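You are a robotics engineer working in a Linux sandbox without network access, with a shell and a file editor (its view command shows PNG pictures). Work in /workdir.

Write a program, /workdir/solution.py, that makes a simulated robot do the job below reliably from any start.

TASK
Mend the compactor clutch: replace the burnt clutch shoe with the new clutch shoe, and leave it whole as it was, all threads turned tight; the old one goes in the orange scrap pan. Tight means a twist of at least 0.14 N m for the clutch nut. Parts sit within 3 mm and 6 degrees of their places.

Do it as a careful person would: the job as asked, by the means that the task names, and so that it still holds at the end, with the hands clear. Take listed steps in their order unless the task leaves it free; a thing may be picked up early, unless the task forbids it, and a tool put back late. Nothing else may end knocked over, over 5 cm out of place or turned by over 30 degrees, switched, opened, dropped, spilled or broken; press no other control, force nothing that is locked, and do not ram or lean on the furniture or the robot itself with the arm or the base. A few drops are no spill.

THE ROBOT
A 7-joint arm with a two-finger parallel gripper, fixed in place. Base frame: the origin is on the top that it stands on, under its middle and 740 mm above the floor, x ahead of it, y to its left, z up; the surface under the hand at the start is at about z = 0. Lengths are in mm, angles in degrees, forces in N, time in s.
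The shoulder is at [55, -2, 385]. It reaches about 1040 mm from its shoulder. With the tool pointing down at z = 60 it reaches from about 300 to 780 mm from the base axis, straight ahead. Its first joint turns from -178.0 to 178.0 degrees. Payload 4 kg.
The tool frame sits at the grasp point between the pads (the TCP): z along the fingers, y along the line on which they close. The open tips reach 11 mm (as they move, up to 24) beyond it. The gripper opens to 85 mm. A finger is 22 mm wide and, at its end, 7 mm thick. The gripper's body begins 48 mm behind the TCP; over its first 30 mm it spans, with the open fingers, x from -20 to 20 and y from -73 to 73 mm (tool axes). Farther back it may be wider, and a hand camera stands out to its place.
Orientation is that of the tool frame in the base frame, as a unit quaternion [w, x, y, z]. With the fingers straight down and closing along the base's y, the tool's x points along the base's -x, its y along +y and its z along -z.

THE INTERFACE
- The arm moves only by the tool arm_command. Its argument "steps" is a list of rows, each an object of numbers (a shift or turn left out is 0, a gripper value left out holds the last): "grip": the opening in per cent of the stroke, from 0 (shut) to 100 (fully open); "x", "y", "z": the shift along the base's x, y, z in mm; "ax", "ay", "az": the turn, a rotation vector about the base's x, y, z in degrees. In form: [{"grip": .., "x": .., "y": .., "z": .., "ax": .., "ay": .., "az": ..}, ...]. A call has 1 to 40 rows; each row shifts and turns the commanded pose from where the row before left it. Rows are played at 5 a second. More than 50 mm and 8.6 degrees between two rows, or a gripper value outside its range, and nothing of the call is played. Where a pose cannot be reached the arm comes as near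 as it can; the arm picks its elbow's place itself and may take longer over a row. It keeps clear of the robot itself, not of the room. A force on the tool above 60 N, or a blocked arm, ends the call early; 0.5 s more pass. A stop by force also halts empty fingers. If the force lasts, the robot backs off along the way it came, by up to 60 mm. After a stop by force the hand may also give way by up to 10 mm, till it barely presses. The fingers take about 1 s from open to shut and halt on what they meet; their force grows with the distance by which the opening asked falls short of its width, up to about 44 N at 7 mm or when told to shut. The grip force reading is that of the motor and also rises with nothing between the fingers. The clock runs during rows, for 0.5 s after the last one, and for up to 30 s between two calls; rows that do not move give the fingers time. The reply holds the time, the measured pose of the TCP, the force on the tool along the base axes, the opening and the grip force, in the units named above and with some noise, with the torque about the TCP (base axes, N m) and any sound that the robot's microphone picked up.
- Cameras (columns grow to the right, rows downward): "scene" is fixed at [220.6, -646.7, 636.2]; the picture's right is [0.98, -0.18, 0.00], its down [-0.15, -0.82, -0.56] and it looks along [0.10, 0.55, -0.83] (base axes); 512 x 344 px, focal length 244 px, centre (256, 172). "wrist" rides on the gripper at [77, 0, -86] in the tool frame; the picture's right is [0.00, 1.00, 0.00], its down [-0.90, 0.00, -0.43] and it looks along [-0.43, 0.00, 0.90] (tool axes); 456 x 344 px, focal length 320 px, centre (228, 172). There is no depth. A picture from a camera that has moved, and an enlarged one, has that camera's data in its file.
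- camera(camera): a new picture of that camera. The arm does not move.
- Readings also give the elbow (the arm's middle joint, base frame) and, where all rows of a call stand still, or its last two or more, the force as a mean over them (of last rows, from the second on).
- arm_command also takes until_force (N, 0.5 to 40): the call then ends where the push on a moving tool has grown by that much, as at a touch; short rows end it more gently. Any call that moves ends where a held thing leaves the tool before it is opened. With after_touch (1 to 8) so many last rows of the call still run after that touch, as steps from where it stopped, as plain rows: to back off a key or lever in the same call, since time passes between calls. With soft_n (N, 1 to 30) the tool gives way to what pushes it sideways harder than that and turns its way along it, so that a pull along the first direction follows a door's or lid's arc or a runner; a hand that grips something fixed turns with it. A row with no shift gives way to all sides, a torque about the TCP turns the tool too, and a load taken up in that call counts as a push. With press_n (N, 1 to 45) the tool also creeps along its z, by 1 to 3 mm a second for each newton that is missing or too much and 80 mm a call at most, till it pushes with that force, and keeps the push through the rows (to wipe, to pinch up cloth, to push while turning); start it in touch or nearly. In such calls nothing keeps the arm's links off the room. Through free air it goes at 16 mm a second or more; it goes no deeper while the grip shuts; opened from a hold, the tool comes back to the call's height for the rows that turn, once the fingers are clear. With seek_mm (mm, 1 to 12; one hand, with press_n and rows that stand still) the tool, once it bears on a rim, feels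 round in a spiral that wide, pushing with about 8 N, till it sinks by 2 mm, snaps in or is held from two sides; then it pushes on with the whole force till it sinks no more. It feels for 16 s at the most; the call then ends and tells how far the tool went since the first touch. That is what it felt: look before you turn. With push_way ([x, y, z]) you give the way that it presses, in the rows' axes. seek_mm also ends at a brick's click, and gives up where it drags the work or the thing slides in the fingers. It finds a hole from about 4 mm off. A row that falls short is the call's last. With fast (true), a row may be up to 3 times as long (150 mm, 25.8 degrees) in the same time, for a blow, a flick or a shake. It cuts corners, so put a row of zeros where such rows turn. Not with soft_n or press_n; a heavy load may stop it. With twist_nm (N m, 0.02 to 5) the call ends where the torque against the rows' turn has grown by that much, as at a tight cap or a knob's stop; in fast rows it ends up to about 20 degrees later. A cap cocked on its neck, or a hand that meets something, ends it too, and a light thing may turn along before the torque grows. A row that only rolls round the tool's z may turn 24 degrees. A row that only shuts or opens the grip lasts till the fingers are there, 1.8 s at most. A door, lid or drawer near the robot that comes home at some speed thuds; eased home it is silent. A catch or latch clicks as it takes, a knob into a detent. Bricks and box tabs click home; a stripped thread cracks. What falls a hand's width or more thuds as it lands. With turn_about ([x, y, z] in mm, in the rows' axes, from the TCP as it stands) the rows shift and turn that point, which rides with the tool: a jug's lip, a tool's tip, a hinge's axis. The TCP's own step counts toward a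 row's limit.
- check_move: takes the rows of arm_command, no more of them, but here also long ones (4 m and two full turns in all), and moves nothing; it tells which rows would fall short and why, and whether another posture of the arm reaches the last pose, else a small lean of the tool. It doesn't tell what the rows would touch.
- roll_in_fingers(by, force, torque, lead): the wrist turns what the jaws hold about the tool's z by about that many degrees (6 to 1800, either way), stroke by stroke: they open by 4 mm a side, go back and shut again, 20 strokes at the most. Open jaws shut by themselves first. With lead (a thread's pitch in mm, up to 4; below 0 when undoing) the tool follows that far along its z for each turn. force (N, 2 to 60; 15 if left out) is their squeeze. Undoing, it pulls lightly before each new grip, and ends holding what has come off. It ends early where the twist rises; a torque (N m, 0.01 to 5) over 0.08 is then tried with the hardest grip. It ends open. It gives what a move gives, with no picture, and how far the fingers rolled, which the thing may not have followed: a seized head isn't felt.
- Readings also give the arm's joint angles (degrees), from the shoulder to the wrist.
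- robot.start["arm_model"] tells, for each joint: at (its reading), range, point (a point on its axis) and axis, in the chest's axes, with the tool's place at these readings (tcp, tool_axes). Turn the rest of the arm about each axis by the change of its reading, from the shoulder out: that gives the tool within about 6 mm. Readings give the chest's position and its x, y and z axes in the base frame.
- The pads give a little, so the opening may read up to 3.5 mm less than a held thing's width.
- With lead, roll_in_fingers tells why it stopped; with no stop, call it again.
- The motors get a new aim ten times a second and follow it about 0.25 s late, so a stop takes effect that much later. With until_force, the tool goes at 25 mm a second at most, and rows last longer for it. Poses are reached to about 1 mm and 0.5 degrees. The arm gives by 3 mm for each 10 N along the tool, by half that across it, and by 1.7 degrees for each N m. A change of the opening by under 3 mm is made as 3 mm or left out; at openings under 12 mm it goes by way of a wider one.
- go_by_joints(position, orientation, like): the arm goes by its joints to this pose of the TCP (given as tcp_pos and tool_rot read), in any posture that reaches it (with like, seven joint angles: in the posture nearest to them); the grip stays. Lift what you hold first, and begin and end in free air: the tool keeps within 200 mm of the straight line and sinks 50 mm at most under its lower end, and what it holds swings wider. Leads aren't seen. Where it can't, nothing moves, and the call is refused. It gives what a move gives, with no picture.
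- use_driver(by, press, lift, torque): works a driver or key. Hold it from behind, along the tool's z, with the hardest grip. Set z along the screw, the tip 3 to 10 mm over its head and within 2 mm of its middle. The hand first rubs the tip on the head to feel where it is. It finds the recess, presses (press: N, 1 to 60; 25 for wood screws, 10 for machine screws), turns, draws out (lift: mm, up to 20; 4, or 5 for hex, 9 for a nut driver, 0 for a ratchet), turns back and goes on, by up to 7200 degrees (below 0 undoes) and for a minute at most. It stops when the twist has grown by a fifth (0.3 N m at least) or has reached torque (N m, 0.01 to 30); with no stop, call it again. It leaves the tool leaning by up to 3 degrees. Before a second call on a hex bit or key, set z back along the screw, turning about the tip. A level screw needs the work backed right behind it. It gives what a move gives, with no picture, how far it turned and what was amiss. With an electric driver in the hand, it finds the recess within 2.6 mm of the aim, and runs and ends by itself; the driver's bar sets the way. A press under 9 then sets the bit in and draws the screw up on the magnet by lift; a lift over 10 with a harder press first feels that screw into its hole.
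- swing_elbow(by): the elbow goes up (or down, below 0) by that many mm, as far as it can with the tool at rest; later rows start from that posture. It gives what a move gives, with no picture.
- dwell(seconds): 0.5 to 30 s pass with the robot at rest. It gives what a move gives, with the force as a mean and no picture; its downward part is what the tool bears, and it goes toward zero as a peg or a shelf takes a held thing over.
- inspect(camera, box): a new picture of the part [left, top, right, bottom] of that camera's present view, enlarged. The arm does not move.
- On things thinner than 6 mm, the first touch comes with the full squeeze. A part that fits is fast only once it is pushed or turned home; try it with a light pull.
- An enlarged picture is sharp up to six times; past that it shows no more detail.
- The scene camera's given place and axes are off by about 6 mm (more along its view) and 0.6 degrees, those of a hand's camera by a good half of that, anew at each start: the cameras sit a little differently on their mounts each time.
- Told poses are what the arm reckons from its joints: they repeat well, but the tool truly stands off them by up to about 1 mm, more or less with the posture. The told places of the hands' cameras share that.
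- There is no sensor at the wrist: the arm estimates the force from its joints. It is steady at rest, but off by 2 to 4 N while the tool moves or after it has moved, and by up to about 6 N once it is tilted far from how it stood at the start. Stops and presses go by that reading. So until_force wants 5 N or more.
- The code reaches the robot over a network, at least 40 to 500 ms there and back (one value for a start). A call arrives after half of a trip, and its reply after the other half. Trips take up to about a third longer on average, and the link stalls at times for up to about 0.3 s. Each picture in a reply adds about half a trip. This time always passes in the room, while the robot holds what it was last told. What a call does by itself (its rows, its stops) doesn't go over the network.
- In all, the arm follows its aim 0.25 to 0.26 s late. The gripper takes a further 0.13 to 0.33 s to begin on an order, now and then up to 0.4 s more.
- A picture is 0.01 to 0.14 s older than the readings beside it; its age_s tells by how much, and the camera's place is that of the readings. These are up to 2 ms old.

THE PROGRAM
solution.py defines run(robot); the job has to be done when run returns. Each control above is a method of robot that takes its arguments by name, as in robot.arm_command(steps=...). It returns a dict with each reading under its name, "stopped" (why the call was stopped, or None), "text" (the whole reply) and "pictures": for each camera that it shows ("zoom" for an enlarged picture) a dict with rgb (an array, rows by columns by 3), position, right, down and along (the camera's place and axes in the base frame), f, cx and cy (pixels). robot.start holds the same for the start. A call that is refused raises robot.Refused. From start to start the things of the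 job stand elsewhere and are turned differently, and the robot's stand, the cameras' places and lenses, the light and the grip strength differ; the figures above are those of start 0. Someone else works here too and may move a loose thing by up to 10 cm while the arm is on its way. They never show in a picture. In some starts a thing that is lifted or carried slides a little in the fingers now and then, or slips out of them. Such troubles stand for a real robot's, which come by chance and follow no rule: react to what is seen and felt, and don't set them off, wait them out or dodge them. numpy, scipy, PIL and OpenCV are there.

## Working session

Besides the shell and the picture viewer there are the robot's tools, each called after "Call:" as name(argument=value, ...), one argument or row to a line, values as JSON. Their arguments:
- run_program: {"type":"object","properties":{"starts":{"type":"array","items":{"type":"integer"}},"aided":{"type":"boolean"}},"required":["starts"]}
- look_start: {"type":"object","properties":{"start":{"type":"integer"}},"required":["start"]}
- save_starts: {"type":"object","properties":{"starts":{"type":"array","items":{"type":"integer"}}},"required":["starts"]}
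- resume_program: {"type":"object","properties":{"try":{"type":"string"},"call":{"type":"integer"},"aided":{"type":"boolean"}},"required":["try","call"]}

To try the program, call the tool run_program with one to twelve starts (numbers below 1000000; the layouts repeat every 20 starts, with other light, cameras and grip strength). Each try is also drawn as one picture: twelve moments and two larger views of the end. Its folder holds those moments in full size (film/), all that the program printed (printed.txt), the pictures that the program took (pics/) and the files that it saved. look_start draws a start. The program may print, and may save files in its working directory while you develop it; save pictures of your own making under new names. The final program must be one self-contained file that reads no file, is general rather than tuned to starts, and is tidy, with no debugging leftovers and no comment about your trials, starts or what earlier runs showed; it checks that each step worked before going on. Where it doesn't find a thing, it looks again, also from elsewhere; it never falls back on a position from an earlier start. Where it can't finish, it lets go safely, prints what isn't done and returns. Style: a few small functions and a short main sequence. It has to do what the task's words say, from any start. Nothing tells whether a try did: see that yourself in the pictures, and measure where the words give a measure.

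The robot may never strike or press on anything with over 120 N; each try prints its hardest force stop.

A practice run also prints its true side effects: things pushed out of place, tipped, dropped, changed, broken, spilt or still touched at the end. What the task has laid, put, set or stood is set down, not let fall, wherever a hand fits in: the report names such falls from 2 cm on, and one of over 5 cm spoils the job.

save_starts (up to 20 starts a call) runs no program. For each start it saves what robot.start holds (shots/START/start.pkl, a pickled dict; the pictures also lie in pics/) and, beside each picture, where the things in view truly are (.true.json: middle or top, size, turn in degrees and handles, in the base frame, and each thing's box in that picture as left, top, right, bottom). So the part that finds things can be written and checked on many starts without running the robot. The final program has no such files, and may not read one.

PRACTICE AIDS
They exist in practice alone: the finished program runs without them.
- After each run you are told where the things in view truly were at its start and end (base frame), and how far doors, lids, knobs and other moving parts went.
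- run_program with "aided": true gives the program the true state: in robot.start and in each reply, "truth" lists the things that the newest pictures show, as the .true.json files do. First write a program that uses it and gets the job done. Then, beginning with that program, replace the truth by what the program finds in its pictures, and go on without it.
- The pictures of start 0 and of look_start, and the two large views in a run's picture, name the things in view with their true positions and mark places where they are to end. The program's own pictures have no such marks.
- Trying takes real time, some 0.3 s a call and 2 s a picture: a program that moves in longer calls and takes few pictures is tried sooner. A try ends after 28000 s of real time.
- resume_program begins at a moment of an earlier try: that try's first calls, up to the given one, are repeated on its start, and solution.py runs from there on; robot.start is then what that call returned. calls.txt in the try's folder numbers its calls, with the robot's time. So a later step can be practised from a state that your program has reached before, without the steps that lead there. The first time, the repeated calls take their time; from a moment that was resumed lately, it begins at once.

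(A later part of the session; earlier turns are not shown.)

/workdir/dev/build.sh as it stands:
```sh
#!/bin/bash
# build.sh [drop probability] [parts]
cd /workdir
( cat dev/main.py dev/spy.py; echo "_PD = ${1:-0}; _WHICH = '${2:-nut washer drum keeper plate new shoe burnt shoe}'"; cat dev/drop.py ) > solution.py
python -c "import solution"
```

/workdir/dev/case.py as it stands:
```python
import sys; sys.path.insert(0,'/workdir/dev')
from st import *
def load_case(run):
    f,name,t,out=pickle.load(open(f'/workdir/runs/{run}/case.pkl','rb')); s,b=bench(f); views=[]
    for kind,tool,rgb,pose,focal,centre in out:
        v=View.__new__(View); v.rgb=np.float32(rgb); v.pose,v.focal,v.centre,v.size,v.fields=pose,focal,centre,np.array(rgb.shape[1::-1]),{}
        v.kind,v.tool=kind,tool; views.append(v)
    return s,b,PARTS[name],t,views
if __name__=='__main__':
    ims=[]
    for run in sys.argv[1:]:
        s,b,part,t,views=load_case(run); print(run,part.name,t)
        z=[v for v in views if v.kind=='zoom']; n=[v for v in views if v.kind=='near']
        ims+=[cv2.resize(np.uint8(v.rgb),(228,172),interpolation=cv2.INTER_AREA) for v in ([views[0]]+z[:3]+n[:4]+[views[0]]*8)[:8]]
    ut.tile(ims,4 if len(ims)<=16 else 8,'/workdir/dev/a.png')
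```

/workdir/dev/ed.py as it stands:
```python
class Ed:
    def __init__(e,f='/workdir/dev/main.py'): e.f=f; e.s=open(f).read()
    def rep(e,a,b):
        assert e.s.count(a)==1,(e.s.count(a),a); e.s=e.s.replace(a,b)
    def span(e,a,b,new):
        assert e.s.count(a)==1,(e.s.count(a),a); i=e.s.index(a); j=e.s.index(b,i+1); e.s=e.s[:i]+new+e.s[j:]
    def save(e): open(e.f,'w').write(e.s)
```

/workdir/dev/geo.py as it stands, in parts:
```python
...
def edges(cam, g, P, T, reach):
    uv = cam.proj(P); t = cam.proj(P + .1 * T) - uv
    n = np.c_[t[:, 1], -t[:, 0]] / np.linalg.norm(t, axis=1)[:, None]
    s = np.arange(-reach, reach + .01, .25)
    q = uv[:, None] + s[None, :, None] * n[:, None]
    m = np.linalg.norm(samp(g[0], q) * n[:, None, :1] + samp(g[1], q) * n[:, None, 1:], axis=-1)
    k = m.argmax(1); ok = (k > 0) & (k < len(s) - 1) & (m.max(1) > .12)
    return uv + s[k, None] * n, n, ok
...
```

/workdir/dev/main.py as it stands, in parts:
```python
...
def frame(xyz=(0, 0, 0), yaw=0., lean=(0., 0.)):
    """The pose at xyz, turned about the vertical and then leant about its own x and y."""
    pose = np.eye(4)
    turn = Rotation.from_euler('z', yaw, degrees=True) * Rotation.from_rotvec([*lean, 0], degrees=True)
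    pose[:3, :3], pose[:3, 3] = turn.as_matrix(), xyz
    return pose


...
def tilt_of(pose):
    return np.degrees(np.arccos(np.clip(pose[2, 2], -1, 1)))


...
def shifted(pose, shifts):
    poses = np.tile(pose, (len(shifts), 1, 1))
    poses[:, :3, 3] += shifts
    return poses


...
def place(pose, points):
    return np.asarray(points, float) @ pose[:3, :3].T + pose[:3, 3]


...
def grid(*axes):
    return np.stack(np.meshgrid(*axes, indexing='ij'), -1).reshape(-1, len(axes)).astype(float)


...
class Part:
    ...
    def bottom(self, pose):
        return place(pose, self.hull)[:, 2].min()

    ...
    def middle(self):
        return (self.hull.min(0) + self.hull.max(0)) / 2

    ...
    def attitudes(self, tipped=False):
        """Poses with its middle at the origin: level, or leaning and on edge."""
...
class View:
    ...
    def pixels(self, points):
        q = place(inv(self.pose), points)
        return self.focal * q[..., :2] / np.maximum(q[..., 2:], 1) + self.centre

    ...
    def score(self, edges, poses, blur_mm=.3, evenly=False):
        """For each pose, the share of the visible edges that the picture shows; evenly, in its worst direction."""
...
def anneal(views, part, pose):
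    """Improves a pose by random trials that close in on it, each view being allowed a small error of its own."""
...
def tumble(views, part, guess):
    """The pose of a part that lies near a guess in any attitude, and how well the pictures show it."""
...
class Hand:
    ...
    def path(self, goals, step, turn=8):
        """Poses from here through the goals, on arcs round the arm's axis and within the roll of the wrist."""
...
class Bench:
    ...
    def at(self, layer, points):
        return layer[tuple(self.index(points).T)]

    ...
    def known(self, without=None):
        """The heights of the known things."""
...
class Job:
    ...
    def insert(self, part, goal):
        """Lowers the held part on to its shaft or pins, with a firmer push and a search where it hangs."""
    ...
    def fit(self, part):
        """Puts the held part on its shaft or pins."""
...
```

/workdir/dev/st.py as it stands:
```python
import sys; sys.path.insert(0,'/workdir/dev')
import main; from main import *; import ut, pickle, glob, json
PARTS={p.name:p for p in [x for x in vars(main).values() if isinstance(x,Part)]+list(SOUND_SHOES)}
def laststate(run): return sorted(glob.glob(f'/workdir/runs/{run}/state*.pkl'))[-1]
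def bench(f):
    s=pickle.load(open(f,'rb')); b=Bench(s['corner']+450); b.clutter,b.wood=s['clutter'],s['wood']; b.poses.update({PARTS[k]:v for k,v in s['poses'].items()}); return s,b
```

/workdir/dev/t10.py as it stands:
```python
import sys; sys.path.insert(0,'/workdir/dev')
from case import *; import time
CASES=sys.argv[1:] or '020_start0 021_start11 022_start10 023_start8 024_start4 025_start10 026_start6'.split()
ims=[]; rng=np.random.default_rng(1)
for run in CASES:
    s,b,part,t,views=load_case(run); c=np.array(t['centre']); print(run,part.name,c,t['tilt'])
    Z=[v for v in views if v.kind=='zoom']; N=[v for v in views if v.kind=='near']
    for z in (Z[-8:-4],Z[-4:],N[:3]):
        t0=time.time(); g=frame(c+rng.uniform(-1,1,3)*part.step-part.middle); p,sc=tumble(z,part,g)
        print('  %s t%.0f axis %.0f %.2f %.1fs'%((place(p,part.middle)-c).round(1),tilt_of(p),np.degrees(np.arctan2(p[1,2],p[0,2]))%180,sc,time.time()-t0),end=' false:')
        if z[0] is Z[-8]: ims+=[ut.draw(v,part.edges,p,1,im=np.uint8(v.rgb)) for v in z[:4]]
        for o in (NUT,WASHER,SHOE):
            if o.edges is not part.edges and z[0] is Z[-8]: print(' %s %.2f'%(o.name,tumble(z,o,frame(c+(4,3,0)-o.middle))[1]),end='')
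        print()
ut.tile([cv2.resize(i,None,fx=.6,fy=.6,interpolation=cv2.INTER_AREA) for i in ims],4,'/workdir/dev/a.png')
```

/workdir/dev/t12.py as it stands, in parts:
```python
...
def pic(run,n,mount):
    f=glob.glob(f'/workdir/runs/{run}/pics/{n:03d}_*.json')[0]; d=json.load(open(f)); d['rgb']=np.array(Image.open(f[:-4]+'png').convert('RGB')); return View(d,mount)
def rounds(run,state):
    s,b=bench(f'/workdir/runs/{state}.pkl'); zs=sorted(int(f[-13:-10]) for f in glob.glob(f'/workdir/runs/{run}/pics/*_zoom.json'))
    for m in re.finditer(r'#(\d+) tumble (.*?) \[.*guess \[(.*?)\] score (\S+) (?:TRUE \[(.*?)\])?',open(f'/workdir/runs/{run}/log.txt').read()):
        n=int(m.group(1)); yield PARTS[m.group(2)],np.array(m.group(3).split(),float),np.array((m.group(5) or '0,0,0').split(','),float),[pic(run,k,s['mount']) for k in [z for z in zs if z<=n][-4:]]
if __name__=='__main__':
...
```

View /workdir/dev/a.png

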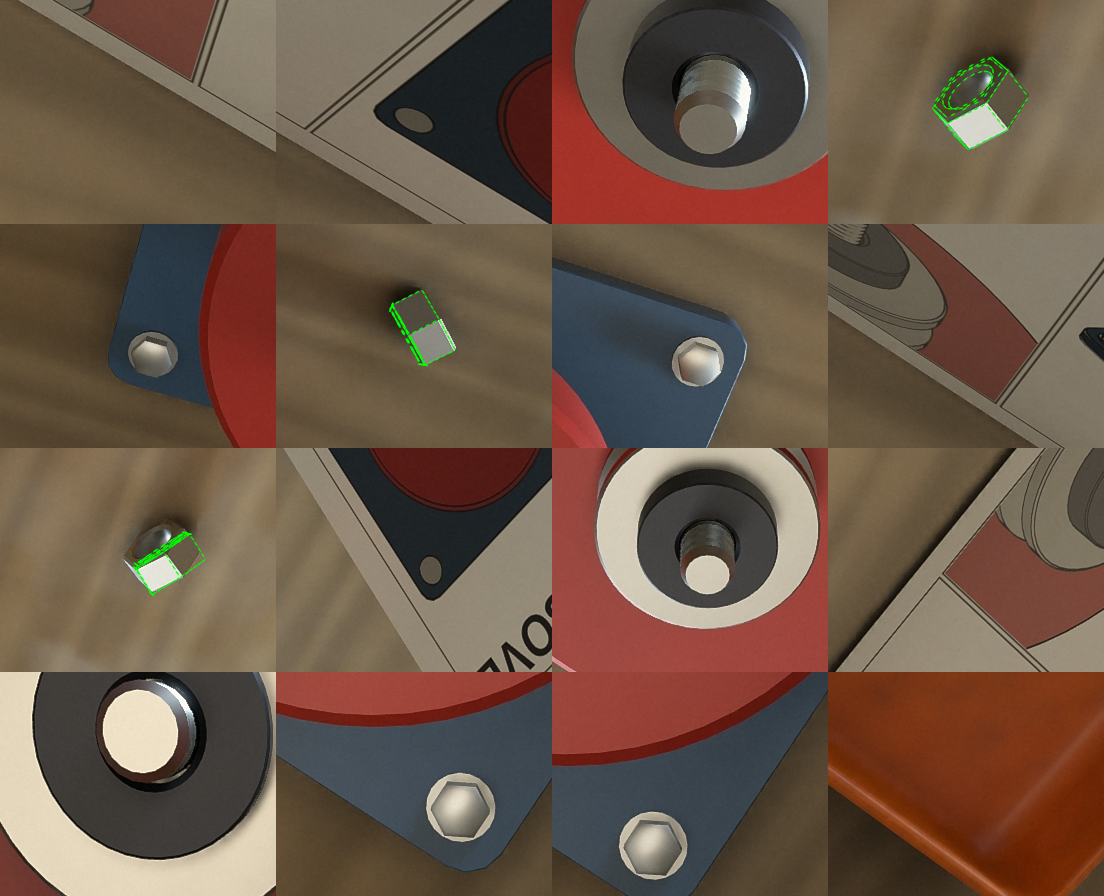

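```bash
cd /workdir && python - <<'EOF'
import sys; sys.path.insert(0,'dev')
from ed import Ed
e=Ed('dev/t12.py')
e.rep("        n=int(m.group(1)); yield PARTS[m.group(2)],np.array(m.group(3).split(),float),np.array((m.group(5) or '0,0,0').split(','),float),[pic(run,k,s['mount']) for k in [z for z in zs if z<=n][-4:]]",
"""        n=int(m.group(1)); g=np.array(m.group(3).split(),float); V=[pic(run,k,s['mount']) for k in zs if n-12<k<n+25]
        k=np.argmin([sum(norm(v.pixels(g)-v.size/2) for v in V[k:k+4]) for k in range(len(V)-3)])
        yield PARTS[m.group(2)],g,np.array((m.group(5) or '0,0,0').split(','),float),V[k:k+4]""")
e.save()
EOF
python dev/t12.py
```

```text
028_start0 [-0.2 -0.7 -2.8] t25 0.37 2.3s
028_start0 [-69.  -86.4   6.1] t86 0.45 2.8s
028_start0 [ 0.4 -2.4 -2.9] t26 0.36 2.4s
028_start0 [-0.1 -2.8 -0.8] t26 0.34 2.5s
028_start0 [ 3.1 -0.3  0.1] t92 0.40 2.7s
029_start11 [-0.4 -0.6 -2.5] t89 0.71 2.5s
029_start11 [-0.2 -0.3 -2.3] t88 0.69 2.7s
029_start11 [-0.3 -0.  -2. ] t92 0.39 3.1s
```

View /workdir/dev/a.png

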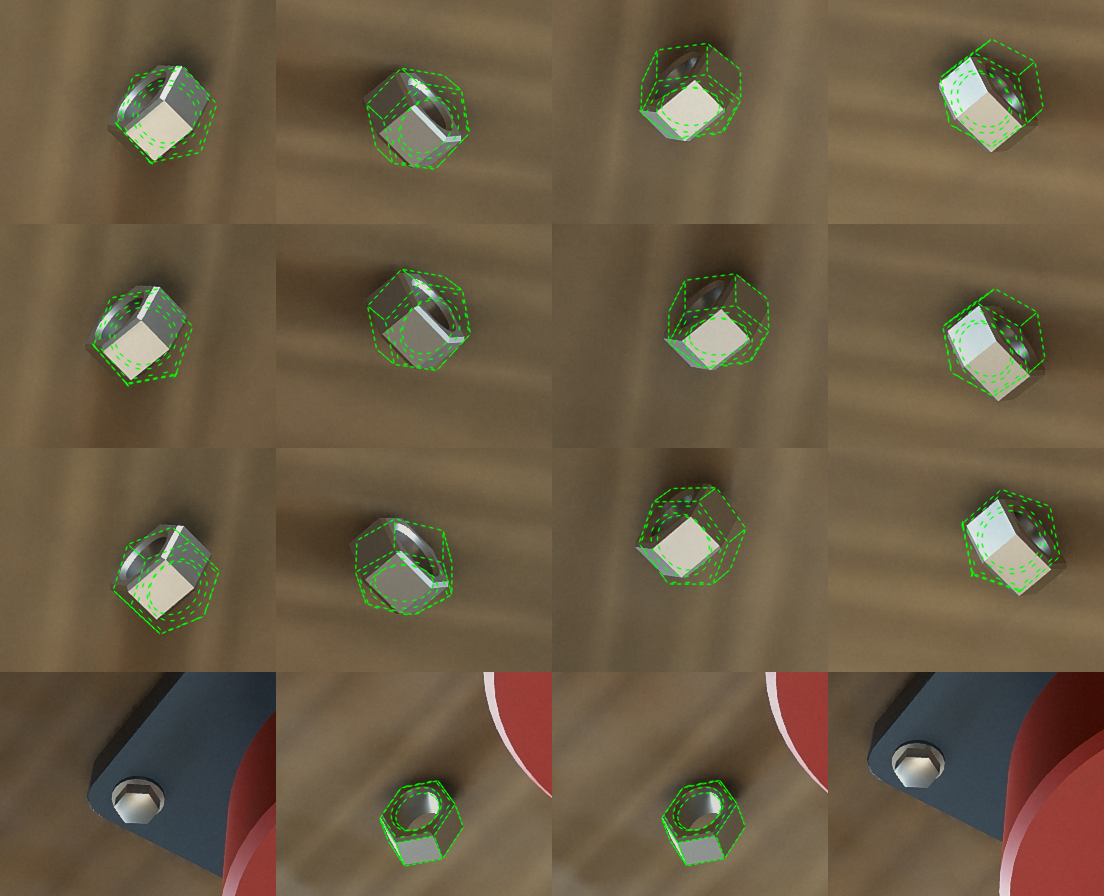

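```bash
cd /workdir && cat > /tmp/e.py <<'EOF'
import sys; sys.path.insert(0,'/workdir/dev')
from ed import Ed
e=Ed()
e.span("def tumble(","def freshness",'''def tumble(views, part, guess):
    """The pose of a part that lies near a guess in any attitude, and how well the pictures show it."""
    spots = place(guess, part.middle) + part.step / 2 * grid(*[np.arange(-6, 7)] * 2, [0])
    fits = []
    for attitude in part.attitudes(True):
        scores = np.array([view.score(part.edges[::2], shifted(attitude, spots), .35 * part.step) for view in views])
        fits.append((scores.max(1).sum(), frame(spots[scores.argmax(1)].mean(0)) @ attitude))
    starts = [pose for _, pose in sorted(fits, key=lambda fit: -fit[0])[:8]]
    return max((anneal(views, part, start) for start in starts), key=lambda fit: fit[1])


''')
e.rep("    for blur in np.geomspace(.7 * part.step, .4, 12):","    for blur in np.geomspace(.5 * part.step, .4, 12):")
e.rep("[12.] * 3) ** 2","[7.] * 3) ** 2")
e.save()
EOF
python /tmp/e.py; python dev/t12.py & timeout 570 python dev/t10.py > /tmp/b.txt; wait; cat /tmp/b.txt
```

```text
028_start0 [-1.  -1.4 -0.4] t89 0.75 2.8s
028_start0 [-71.  -85.8  -2.9] t97 0.45 2.8s
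028_start0 [-0.2 -3.   0.2] t89 0.75 2.8s
028_start0 [-0.  -3.5 -1.1] t89 0.74 2.6s
028_start0 [ 2.5 -0.1 -0.4] t88 0.40 2.7s
029_start11 [-0.5 -0.5 -1.9] t91 0.71 2.6s
029_start11 [-0.7 -0.  -0.9] t88 0.69 2.6s
029_start11 [ 0.1 -0.  -0.6] t88 0.39 3.0s
020_start0 nut [ 108. -380.   10.] 90
  [-1.  -1.3 -1.5] t88 axis 5 0.77 2.7s false: washer 0.31 new shoe 0.18
  [-1.2 -2.2 -1.8] t89 axis 3 0.77 2.5s false:
  [ 1.6 -1.7  1.2] t91 axis 5 0.77 2.5s false:
021_start11 nut [510. 107.  10.] 90
  [-0.3 -0.4 -1.7] t88 axis 57 0.79 2.7s false: washer 0.41 new shoe 0.40
  [-0.9 -0.6 -1.8] t91 axis 58 0.56 2.4s false:
  [0.  0.1 0.7] t96 axis 58 0.58 2.7s false:
022_start10 burnt shoe [697. 226.  18.] 90
  [-1.3 -0.5  1.1] t91 axis 24 0.88 5.1s false: nut 0.49 washer 0.47
  [-1.2 -0.8  1.3] t91 axis 24 0.87 4.8s false:
  [-1.4 -0.4  1. ] t90 axis 24 0.94 3.9s false:
023_start8 drum [474. 157.  57.] 37
  [-0.5  0.1 -0.6] t36 axis 106 0.94 2.5s false: nut 0.44 washer 0.44 new shoe 0.35
  [-1.2 -0.1 -0. ] t36 axis 107 0.89 2.0s false:
  [-0.6  0.3 -0.4] t36 axis 106 0.95 1.7s false:
024_start4 burnt shoe [414. 602.  18.] 90
  [-0.2 -0.6  2.7] t89 axis 40 0.86 4.7s false: nut 0.36 washer 0.37
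  [-0.5 -0.9  3.2] t89 axis 40 0.86 4.0s false:
  [ 0.1 -0.5  1.3] t89 axis 40 0.87 3.8s false:
025_start10 drum [486. 157.  75.] 47
  [-0.9 -0.3 -0.7] t47 axis 67 0.89 2.3s false: nut 0.40 washer 0.40 new shoe 0.32
  [-1.  -0.5 -0.6] t47 axis 67 0.84 2.1s false:
  [-1.  -0.4 -1.3] t47 axis 67 0.84 1.5s false:
026_start6 washer [ 320. -537.   26.] 90
  [ 1.1 -3.6  5.5] t81 axis 117 0.39 2.1s false: nut 0.38 new shoe 0.41
  [ 4.3 -3.3  2.7] t80 axis 119 0.37 2.1s false:
  [ 3.3 -4.7  7.1] t90 axis 116 0.57 1.8s false:
```

```bash
cd /workdir && cat > /tmp/e.py <<'EOF'
import sys; sys.path.insert(0,'/workdir/dev')
from ed import Ed
e=Ed()
e.rep("        if depth > -1 and place(tool,","        if higher < beyond + 1 and place(tool,")
e.span("        ground = self.bench.at(self.bench.known(part), pose[None, :2, 3])","        return pose\n",'''        middle = place(pose, [part.middle])
        ground = self.bench.at(self.bench.known(part), middle)[0] if self.bench else 0
        if ground < 10 and part.bottom(pose) < ground + 4 and not 8 < tilt_of(pose) < 82:
            ray = middle[0] - view.pose[:3, 3]
            pose = frame(ray * (ground - part.bottom(pose)) / ray[2]) @ pose
''')
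e.save()
EOF
python /tmp/e.py; dev/build.sh 0.35
```

```text
(no output)
```

Call:
run_program(
  starts=[0,2,4,6,8,10,11,12,13,16,17,19],
  aided=true,
)

```text
start 0: the program ran to its end; ended at 957 s after 328 calls; force stops 0; side effects: clutch shoe burnt was dropped, not set down; picture: runs/031_start0/film.png
truly, at the start (base frame, mm): clutch shoe middle [386.0, -422.0, 9.0], turned -71.0 degrees; clutch drum middle [219.0, -488.0, 71.0], turned 135.0 degrees; thick clutch washer middle [219.0, -488.0, 100.0], turned 135.0 degrees; clutch nut middle [219.0, -488.0, 109.0], turned 135.0 degrees; orange scrap pan top [294.0, -303.0, 4.0], turned 135.0 degrees; orange scrap pan middle [294.0, -303.0, 15.0], turned 135.0 degrees; clutch leaflet middle [62.0, -672.0, 133.0], turned 122.0 degrees
truly, at the end (base frame, mm): clutch drum middle [219.0, -488.0, 71.0], turned 136.0 degrees; thick clutch washer middle [219.0, -488.0, 100.0], turned 56.0 degrees; clutch nut middle [219.0, -488.0, 109.0], turned 9.0 degrees; burnt clutch shoe middle [274.0, -242.0, 26.0], turned -34.0 degrees; orange scrap pan top [293.0, -302.0, 4.0], turned 135.0 degrees; clutch leaflet middle [62.0, -672.0, 133.0], turned 122.0 degrees; orange scrap pan middle [293.0, -302.0, 15.0], turned 135.0 degrees
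#68 nut hold [-1.2 -0.5 -5.1] y0 t0.0 True; #116 SLIP z=128; #118 STOP stopped in row 1: the arm was blocked (hand on som z=128; #116 found keeper plate +6 t0; DROP burnt shoe #157 r253 z26 t24; #197 tumble 0.87; #157 found burnt shoe +40 t24; #215 new shoe hold [ 0.   0.4 -0.9] y-1 t5.8 True; DROP washer #280 r21 z100 t0; #280 found washer +3 t0 cpu 56

start 2: the program ran to its end; ended at 986 s after 357 calls; force stops 0; side effects: none; picture: runs/031_start2/film.png
truly, at the start (base frame, mm): clutch shoe middle [415.0, -166.0, 9.0], turned 41.0 degrees; clutch drum middle [325.0, -382.0, 71.0], turned 135.0 degrees; thick clutch washer middle [325.0, -382.0, 100.0], turned 135.0 degrees; clutch nut middle [325.0, -382.0, 109.0], turned 135.0 degrees; orange scrap pan top [149.0, -233.0, 4.0], turned 135.0 degrees; clutch leaflet middle [122.0, -526.0, 133.0], turned 132.0 degrees
truly, at the end (base frame, mm): clutch drum middle [326.0, -382.0, 71.0], turned 102.0 degrees; thick clutch washer middle [326.0, -383.0, 100.0], turned 129.0 degrees; clutch nut middle [325.0, -382.0, 109.0], turned -115.0 degrees; burnt clutch shoe middle [170.0, -258.0, 13.0], turned -75.0 degrees; orange scrap pan top [149.0, -233.0, 4.0], turned 135.0 degrees; clutch leaflet middle [122.0, -526.0, 133.0], turned 132.0 degrees; orange scrap pan middle [149.0, -233.0, 15.0], turned 135.0 degrees
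DROP nut #67 r56 z84 t178; #67 found nut +3 t0; DROP keeper plate #134 r123 z15 t10; #134 found keeper plate +3 t9; DROP keeper plate #154 r193 z7 t0; #154 found keeper plate +4 t0; DROP drum #261 r209 z25 t0; #261 found drum +4 t0; DROP nut #323 r176 z5 t0; #323 found nut +3 t0 cpu 38

start 4: the program ran to its end; ended at 1183 s after 516 calls; force stops 0; side effects: none; picture: runs/031_start4/film.png
truly, at the start (base frame, mm): clutch shoe middle [558.0, 488.0, 9.0], turned -45.0 degrees; clutch drum middle [290.0, 417.0, 71.0], turned 45.0 degrees; thick clutch washer middle [290.0, 417.0, 100.0], turned 45.0 degrees; clutch nut middle [290.0, 417.0, 109.0], turned 45.0 degrees; orange scrap pan top [438.0, 594.0, 4.0], turned 45.0 degrees; clutch leaflet middle [70.0, 570.0, 133.0], turned 48.0 degrees; bearings box middle [-293.0, 293.0, 50.0], turned 55.0 degrees
truly, at the end (base frame, mm): clutch drum middle [290.0, 417.0, 71.0], turned 124.0 degrees; thick clutch washer middle [291.0, 417.0, 100.0], turned 143.0 degrees; clutch nut middle [290.0, 417.0, 109.0], turned 172.0 degrees; burnt clutch shoe middle [420.0, 580.0, 13.0], turned -165.0 degrees; orange scrap pan top [438.0, 595.0, 4.0], turned 45.0 degrees; clutch leaflet middle [70.0, 570.0, 133.0], turned 48.0 degrees; orange scrap pan middle [438.0, 595.0, 15.0], turned 45.0 degrees
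DROP nut #54 r143 z10 t90; #93 tumble 0.73; #54 found nut +39 t91; #94 nut grip w22 o34 t90 c14.0; #113 nut lower 3.0; DROP washer #130 r177 z4 t180; #132 straighten; #130 found washer +5 t0; DROP drum #169 unseen; #206 tumble 0.92; #169 found drum +37 t39; DROP drum #223 unseen; #263 tumble 0.92; #223 found drum +40 t38; DROP new shoe #340 unseen; #340 found new shoe +4 t0; DROP keeper plate #383 r126 z16 t11; #383 found keeper plate +10 t10; DROP drum #429 unseen; #429 found drum +4 t0; DROP washer #468 r43 z83 t178; #468 found washer +3 t0; #481 washer hold [0.8 1.9 1.2] y0 t3.4 True cpu 71

start 6: the program ran to its end; ended at 864 s after 328 calls; force stops 0; side effects: none; picture: runs/031_start6/film.png
truly, at the start (base frame, mm): clutch shoe middle [265.0, -300.0, 9.0], turned -86.0 degrees; clutch drum middle [290.0, -488.0, 71.0], turned 135.0 degrees; thick clutch washer middle [290.0, -488.0, 100.0], turned 135.0 degrees; clutch nut middle [290.0, -488.0, 109.0], turned 135.0 degrees; orange scrap pan top [113.0, -339.0, 4.0], turned 135.0 degrees
truly, at the end (base frame, mm): clutch drum middle [290.0, -488.0, 71.0], turned 79.0 degrees; thick clutch washer middle [290.0, -488.0, 100.0], turned 70.0 degrees; clutch nut middle [290.0, -488.0, 109.0], turned -113.0 degrees; burnt clutch shoe middle [110.0, -343.0, 13.0], turned -105.0 degrees; orange scrap pan top [113.0, -339.0, 4.0], turned 135.0 degrees; clutch leaflet middle [64.0, -566.0, 133.0], turned 133.0 degrees; orange scrap pan middle [113.0, -339.0, 15.0], turned 135.0 degrees
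#53 nut hold [-1.7  0.1 -2.6] y-0 t0.0 True; DROP washer #71 r1 z100 t0; #71 found washer +3 t0; #119 keeper plate hold [-0.8 -0.9 -3.1] y0 t0.0 True; DROP new shoe #163 r262 z9 t0; #163 found new shoe +4 t0; DROP drum #228 r186 z25 t0; #228 found drum +10 t0; DROP drum #254 r154 z33 t7; #254 found drum +4 t5 cpu 30

start 8: the program ran to its end; ended at 1086 s after 387 calls; force stops 0; side effects: clutch shoe burnt was dropped, not set down; picture: runs/031_start8/film.png
truly, at the start (base frame, mm): clutch shoe middle [618.0, 81.0, 9.0], turned 95.0 degrees; clutch drum middle [450.0, 240.0, 71.0], turned 0.0 degrees; thick clutch washer middle [450.0, 240.0, 100.0], turned 0.0 degrees; orange scrap pan top [680.0, 260.0, 4.0], turned 0.0 degrees
truly, at the end (base frame, mm): clutch drum middle [450.0, 240.0, 71.0], turned 0.0 degrees; thick clutch washer middle [451.0, 240.0, 100.0], turned 25.0 degrees; clutch nut middle [450.0, 240.0, 109.0], turned -95.0 degrees; burnt clutch shoe middle [647.0, 242.0, 13.0], turned 177.0 degrees; orange scrap pan top [679.0, 260.0, 4.0], turned 0.0 degrees; clutch leaflet middle [532.0, 471.0, 133.0], turned -5.0 degrees; orange scrap pan middle [679.0, 260.0, 15.0], turned 0.0 degrees
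new shoe: the new shoe has moved
new shoe: the new shoe has moved
DROP washer #71 r128 z4 t0; #71 found washer +3 t0; DROP burnt shoe #145 r198 z13 t0; #145 found burnt shoe +11 t0; #164 found new shoe +17 t0; #188 found new shoe +4 t0; DROP nut #294 r199 z10 t90; #333 tumble 0.68; #294 found nut +39 t91; #334 nut grip w22 o34 t70 c12.0; DROP nut #352 r202 z5 t0; #352 found nut +4 t0 cpu 53

start 10: the program ran to its end; ended at 1014 s after 388 calls; force stops 0; side effects: none; picture: runs/031_start10/film.png
truly, at the start (base frame, mm): clutch shoe middle [456.0, 283.0, 9.0], turned 67.0 degrees; clutch drum middle [500.0, 190.0, 71.0], turned 0.0 degrees; thick clutch washer middle [500.0, 190.0, 100.0], turned 0.0 degrees; clutch nut middle [500.0, 190.0, 109.0], turned 0.0 degrees; orange scrap pan top [730.0, 210.0, 4.0], turned 0.0 degrees; clutch leaflet middle [567.0, 429.0, 133.0], turned 1.0 degrees
truly, at the end (base frame, mm): clutch drum middle [500.0, 191.0, 71.0], turned 8.0 degrees; thick clutch washer middle [501.0, 191.0, 100.0], turned 27.0 degrees; clutch nut middle [500.0, 190.0, 109.0], turned 89.0 degrees; burnt clutch shoe middle [705.0, 213.0, 13.0], turned 150.0 degrees; orange scrap pan top [730.0, 210.0, 4.0], turned 0.0 degrees; clutch leaflet middle [567.0, 429.0, 133.0], turned 1.0 degrees; orange scrap pan middle [730.0, 210.0, 15.0], turned 0.0 degrees
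nut: the nut has moved
DROP washer #84 r41 z83 t2; #84 found washer +3 t0; #112 SLIP z=145; #112 found drum +4 t0; #144 keeper plate hold [-1.   0.6 -4.9] y-0 t0.0 True; #174 new shoe grip w28 o40 t0 c6.0; #206 SLIP z=42; #206 found new shoe +5 t0; DROP keeper plate #248 r151 z7 t0; #248 found keeper plate +3 t0; DROP keeper plate #267 r109 z13 t7; #267 found keeper plate +3 t6; DROP drum #306 r174 z31 t5; #306 found drum +4 t5; #356 found nut +3 t0 cpu 42

start 11: the program ran to its end; ended at 521 s after 198 calls; force stops 0; side effects: none; picture: runs/031_start11/film.png
truly, at the start (base frame, mm): clutch shoe middle [605.0, 32.0, 9.0], turned 56.0 degrees; clutch drum middle [500.0, 190.0, 71.0], turned 0.0 degrees; thick clutch washer middle [500.0, 190.0, 100.0], turned 0.0 degrees; clutch nut middle [500.0, 190.0, 109.0], turned 0.0 degrees; orange scrap pan top [730.0, 210.0, 4.0], turned 0.0 degrees; clutch leaflet middle [537.0, 406.0, 133.0], turned -1.0 degrees
truly, at the end (base frame, mm): 
washer: the washer has moved
washer: the washer has moved
washer: the washer has moved
washer: the washer has moved
washer: the washer has moved
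washer: the washer has moved
washer: the washer has moved
washer: the washer has moved
washer: the washer has moved
washer: the washer has moved
Stopped: the washer could not be placed. Not done: take off the washer, take off the drum, take off the keeper plate, find the burnt shoe, scrap it, fit the new shoe, fit the keeper plate, fit the drum, fit the washer, tighten the nut.
#53 nut hold [-2.7 -1.5 -1.4] y-0 t0.0 True; DROP washer #71 r44 z83 t2; #71 found washer +3 t0; DROP washer #86 unseen; #86 found washer +4 t0; #91 washer grip w32 o44 t0 c1.0; #98 found washer +4 t0; #103 washer grip w32 o44 t0 c1.0; #109 found washer +4 t0; #114 washer grip w32 o44 t0 c1.0; #120 found washer +4 t0; #125 washer grip w32 o44 t0 c1.0; #131 found washer +4 t0; #136 washer grip w32 o44 t0 c1.0; #142 found washer +4 t0; #147 washer grip w32 o44 t0 c1.0; #153 found washer +4 t0; #158 washer grip w32 o44 t0 c1.0; #164 found washer +4 t0; #169 washer grip w32 o44 t0 c1.0; #175 found washer +4 t0; #180 washer grip w32 o44 t0 c1.0; #186 found washer +4 t0; #191 washer grip w32 o44 t cpu 30

start 12: the program ran to its end; ended at 1058 s after 434 calls; force stops 0; side effects: none; picture: runs/031_start12/film.png
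truly, at the start (base frame, mm): clutch shoe middle [251.0, -240.0, 9.0], turned 115.0 degrees; clutch drum middle [255.0, -452.0, 71.0], turned 135.0 degrees; thick clutch washer middle [255.0, -452.0, 100.0], turned 135.0 degrees; clutch nut middle [255.0, -452.0, 109.0], turned 135.0 degrees; orange scrap pan top [78.0, -304.0, 4.0], turned 135.0 degrees; clutch leaflet middle [5.0, -579.0, 133.0], turned 139.0 degrees; orange scrap pan middle [78.0, -304.0, 15.0], turned 135.0 degrees; drive belt box middle [-329.0, -329.0, 35.0], turned 139.0 degrees
truly, at the end (base frame, mm): clutch drum middle [255.0, -452.0, 71.0], turned 135.0 degrees; thick clutch washer middle [255.0, -453.0, 100.0], turned 40.0 degrees; clutch nut middle [255.0, -452.0, 109.0], turned 18.0 degrees; burnt clutch shoe middle [76.0, -307.0, 13.0], turned -105.0 degrees; orange scrap pan top [78.0, -304.0, 4.0], turned 135.0 degrees; clutch leaflet middle [5.0, -579.0, 133.0], turned 139.0 degrees; orange scrap pan middle [78.0, -304.0, 15.0], turned 135.0 degrees
DROP nut #61 r122 z10 t90; #101 tumble 0.70; #61 found nut +40 t91; #102 nut grip w22 o34 t90 c14.0; DROP nut #119 unseen; #119 found nut +4 t3; #124 nut grip w22 o34 t0 c4.0; DROP washer #156 r221 z4 t0; #156 found washer +10 t0; #246 new shoe grip w28 o40 t0 c4.0; DROP new shoe #283 r133 z9 t180; #283 found new shoe +11 t0; #295 new shoe grip w76 o85 t0 c2.0; DROP washer #374 r129 z4 t0; #374 found washer +10 t0 cpu 55

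start 13: the program ran to its end; ended at 2243 s after 1242 calls; force stops 0; side effects: none; picture: runs/031_start13/film.png
truly, at the start (base frame, mm): clutch shoe middle [268.0, -210.0, 9.0], turned 98.0 degrees; clutch drum middle [255.0, -382.0, 71.0], turned 135.0 degrees; thick clutch washer middle [255.0, -382.0, 100.0], turned 135.0 degrees; clutch nut middle [255.0, -382.0, 109.0], turned 135.0 degrees; orange scrap pan top [78.0, -233.0, 4.0], turned 135.0 degrees; clutch leaflet middle [37.0, -495.0, 133.0], turned 131.0 degrees; orange scrap pan middle [78.0, -233.0, 15.0], turned 135.0 degrees
truly, at the end (base frame, mm): clutch shoe middle [285.0, -352.0, 53.0], turned 44.0 degrees; clutch shoe middle [213.0, -371.0, 53.0], turned 165.0 degrees; clutch shoe middle [265.0, -423.0, 53.0], turned -74.0 degrees; shoe keeper plate middle [254.0, -382.0, 69.0], turned 41.0 degrees; clutch drum middle [439.0, -391.0, 25.0], turned 95.0 degrees; thick clutch washer middle [362.0, -521.0, 4.0], turned 133.0 degrees; clutch nut middle [327.0, -294.0, 5.0], turned 118.0 degrees; burnt clutch shoe middle [95.0, -255.0, 13.0], turned -75.0 degrees; orange scrap pan top [78.0, -233.0, 4.0], turned 135.0 degrees
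new shoe: the new shoe has moved
new shoe: the new shoe has moved
new shoe: something is in the way of the fingers
new shoe: the new shoe has moved
Stopped: the drum is nowhere to be seen. Not done: fit the drum, fit the washer, tighten the nut.
DROP burnt shoe #126 r148 z9 t180; #126 found burnt shoe +4 t4; #131 burnt shoe grip w76 o85 t0 c2.0; DROP new shoe #168 r127 z14 t90; #208 tumble 0.34; #217 tumble 0.57; #168 found new shoe +49 t90; #218 new shoe grip w76 o85 t50 c9.0; #235 STOP stopped in row 1: the arm was blocked (hand on som z=312; #261 tumble 0.42; #269 tumble 0.47; #303 tumble 0.46; #311 tumble 0.57; #221 found new shoe +90 t90; #336 new shoe grip w76 o85 t70 c13.0; #379 tumble 0.78; #340 found new shoe +39 t91; #380 new shoe grip w76 o85 t50 c11.0; #427 tumble 0.35; #436 tumble 0.42; #470 tumble 0.45; #479 tumble 0.47; #511 tumble 0.44; #519 tumble 0.45; #551 tumble 0.45; #559 tumble 0.51; #591 tumble 0.46; #599 tumb cpu 427

start 16: the program ran to its end; ended at 1042 s after 542 calls; force stops 0; side effects: clutch shoe burnt was dropped, not set down; picture: runs/031_start16/film.png
truly, at the start (base frame, mm): clutch shoe middle [307.0, -210.0, 9.0], turned -145.0 degrees; clutch drum middle [219.0, -417.0, 71.0], turned 135.0 degrees; thick clutch washer middle [219.0, -417.0, 100.0], turned 135.0 degrees; clutch nut middle [219.0, -417.0, 109.0], turned 135.0 degrees; orange scrap pan top [42.0, -269.0, 4.0], turned 135.0 degrees; clutch leaflet middle [-37.0, -552.0, 133.0], turned 129.0 degrees; orange scrap pan middle [42.0, -269.0, 15.0], turned 135.0 degrees
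truly, at the end (base frame, mm): 
keeper plate: the fingers missed it
keeper plate: the fingers missed it
keeper plate: the keeper plate has moved
keeper plate: the keeper plate has moved
keeper plate: the keeper plate has moved
keeper plate: the keeper plate has moved
keeper plate: the keeper plate has moved
keeper plate: the fingers missed it
keeper plate: the keeper plate has moved
keeper plate: the keeper plate has moved
Stopped: the keeper plate could not be placed. Not done: fit the keeper plate, fit the drum, fit the washer, tighten the nut.
DROP nut #61 r139 z5 t0; #61 found nut +3 t0; DROP washer #97 r2 z100 t0; #97 found washer +3 t0; #145 keeper plate hold [-0.8  0.8 -5.2] y-0 t0.0 True; DROP burnt shoe #167 r210 z13 t0; #167 found burnt shoe +4 t0; DROP new shoe #187 r270 z9 t180; #187 found new shoe +29 t0; DROP new shoe #232 r106 z9 t180; #232 found new shoe +4 t0; #237 new shoe grip w28 o34 t20 c8.0; #268 SLIP z=73; #308 tumble 0.81; #268 found new shoe +40 t92; #309 new shoe grip w76 o85 t50 c11.0; #325 new shoe hold [ 3.7 -0.8  2.2] y-0 t0.3 True; DROP keeper plate #371 r115 z18 t13; #371 found keeper plate +16 t12; DROP keeper plate #403 r177 z7 t180; #403 found keeper plate +10 t0; #425 found keeper plate +4 t7; #440 cpu 85

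start 17: the program ran to its end; ended at 1838 s after 939 calls; force stops 0; side effects: clutch shoe burnt was dropped, not set down; picture: runs/031_start17/film.png
truly, at the start (base frame, mm): clutch shoe middle [509.0, 357.0, 9.0], turned 158.0 degrees; clutch drum middle [290.0, 417.0, 71.0], turned 45.0 degrees; thick clutch washer middle [290.0, 417.0, 100.0], turned 45.0 degrees; clutch nut middle [290.0, 417.0, 109.0], turned 45.0 degrees; orange scrap pan top [438.0, 594.0, 4.0], turned 45.0 degrees; clutch leaflet middle [156.0, 592.0, 133.0], turned 39.0 degrees
truly, at the end (base frame, mm): clutch drum middle [290.0, 417.0, 71.0], turned 103.0 degrees; thick clutch washer middle [290.0, 418.0, 100.0], turned 167.0 degrees; clutch nut middle [290.0, 417.0, 109.0], turned -174.0 degrees; burnt clutch shoe middle [444.0, 574.0, 13.0], turned -133.0 degrees; orange scrap pan top [456.0, 609.0, 4.0], turned 46.0 degrees; clutch leaflet middle [156.0, 592.0, 133.0], turned 39.0 degrees; orange scrap pan middle [456.0, 609.0, 15.0], turned 46.0 degrees
burnt shoe: the scrap pan has moved
new shoe: the new shoe has moved
new shoe: something is in the way of the fingers
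new shoe: something is in the way of the fingers
new shoe: the new shoe has moved
new shoe: the new shoe has moved
new shoe: the new shoe has moved
new shoe: the new shoe has moved
new shoe: the fingers missed it
new shoe: the new shoe has moved
nut: the nut has moved
DROP nut #54 r127 z5 t0; #54 found nut +3 t0; DROP washer #90 r110 z4 t0; #90 found washer +3 t0; #94 washer grip w32 o44 t0 c1.0; DROP drum #126 r1 z71 t0; #126 found drum +3 t0; DROP burnt shoe #180 r122 z9 t0; #180 found burnt shoe +11 t0; #192 burnt shoe grip w28 o34 t0 c7.0; #223 out of reach, approached as far as the a; #224 out of reach, approached as far as the a; #209 found scrap pan +17 t0; DROP burnt shoe #231 r220 z13 t0; #231 found burnt shoe +3 t0; DROP new shoe #253 r25 z70 t21; #253 found new shoe +11 t3; #265 new shoe grip w76 o85 t0 c2.0; #269 found new shoe +10 t5; #280 new shoe grip w76 o85 t0 c2.0; #327 tumble 0.48; #335 tumble 0.51; #287 found new shoe +52 t7; #340 new  cpu 349

start 19: the program ran to its end; ended at 1522 s after 766 calls; force stops 0; side effects: none; picture: runs/031_start19/film.png
truly, at the start (base frame, mm): clutch shoe middle [668.0, -140.0, 9.0], turned -35.0 degrees; clutch drum middle [500.0, 90.0, 71.0], turned 0.0 degrees; thick clutch washer middle [500.0, 90.0, 100.0], turned 0.0 degrees; orange scrap pan top [730.0, 110.0, 4.0], turned 0.0 degrees
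truly, at the end (base frame, mm): clutch drum middle [500.0, 91.0, 71.0], turned 87.0 degrees; thick clutch washer middle [501.0, 90.0, 100.0], turned 1.0 degrees; clutch nut middle [500.0, 90.0, 109.0], turned 131.0 degrees; burnt clutch shoe middle [696.0, 136.0, 18.0], turned 130.0 degrees; orange scrap pan top [732.0, 111.0, 4.0], turned 0.0 degrees; clutch leaflet middle [412.0, 298.0, 133.0], turned -6.0 degrees; orange scrap pan middle [732.0, 111.0, 15.0], turned 0.0 degrees
nut: the nut has moved
nut: something is in the way of the fingers
nut: something is in the way of the fingers
#70 tumble 0.48; #73 out of reach, approached as far as the a; #74 out of reach, approached as far as the a; #76 out of reach, approached as far as the a; #77 out of reach, approached as far as the a; #80 tumble 0.21; DROP nut #117 r132 z5 t0; #117 found nut +3 t0; DROP keeper plate #187 r103 z14 t8; #187 found keeper plate +3 t8; #205 SLIP z=82; #205 found keeper plate +4 t0; DROP burnt shoe #246 r202 z18 t90; #281 out of reach, approached as far as the a; #282 out of reach, approached as far as the a; #284 out of reach, approached as far as the a; #285 out of reach, approached as far as the a; #288 tumble 0.86; #246 found burnt shoe +42 t90; #306 new shoe hold [ 1.6 -0.4 -1.3] y1 t7.2 True cpu 176
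```

```bash
cd /workdir; ls; ls runs | tail -30; wc -l dev/main.py; cat dev/build.sh; cat dev/lg.sh
```

```text
dev
pics
runs
shots
solution.py
start0
016_start6
016_start7
016_start8
016_start9
017_start11
018_start11
019_start10
020_start0
021_start11
022_start10
023_start8
024_start4
025_start10
026_start6
027_start18
028_start0
029_start11
030_start10
031_start0
031_start10
031_start11
031_start12
031_start13
031_start16
031_start17
031_start19
031_start2
031_start4
031_start6
031_start8
1082 dev/main.py
#!/bin/bash
# build.sh [drop probability] [parts]
cd /workdir
( cat dev/main.py dev/spy.py; echo "_PD = ${1:-0}; _WHICH = '${2:-nut washer drum keeper plate new shoe burnt shoe}'"; cat dev/drop.py ) > solution.py
python -c "import solution"
#!/bin/bash
# lg.sh run from to : compact log between call numbers
awk -v a=$2 -v b=$3 '{ if (match($0,/#[0-9]+/)) n=substr($0,RSTART+1,RLENGTH-1)+0; if (n>=a && n<=b && $0 !~ /^EVENTS/ && $0 !~ /^easiest/) print }' runs/$1/log.txt | sed -e 's/ F=[^w]*w=/ w=/' -e 's/ ff=.* q=\[[^]]*\]//' -e 's/ lean=\[[ -]*0\.[0-9]* *[ -]*0\.[0-9 ]*\]//' -e 's/the commanded pose.*got//' -e 's/  */ /g' | cut -c1-${4:-170}
```

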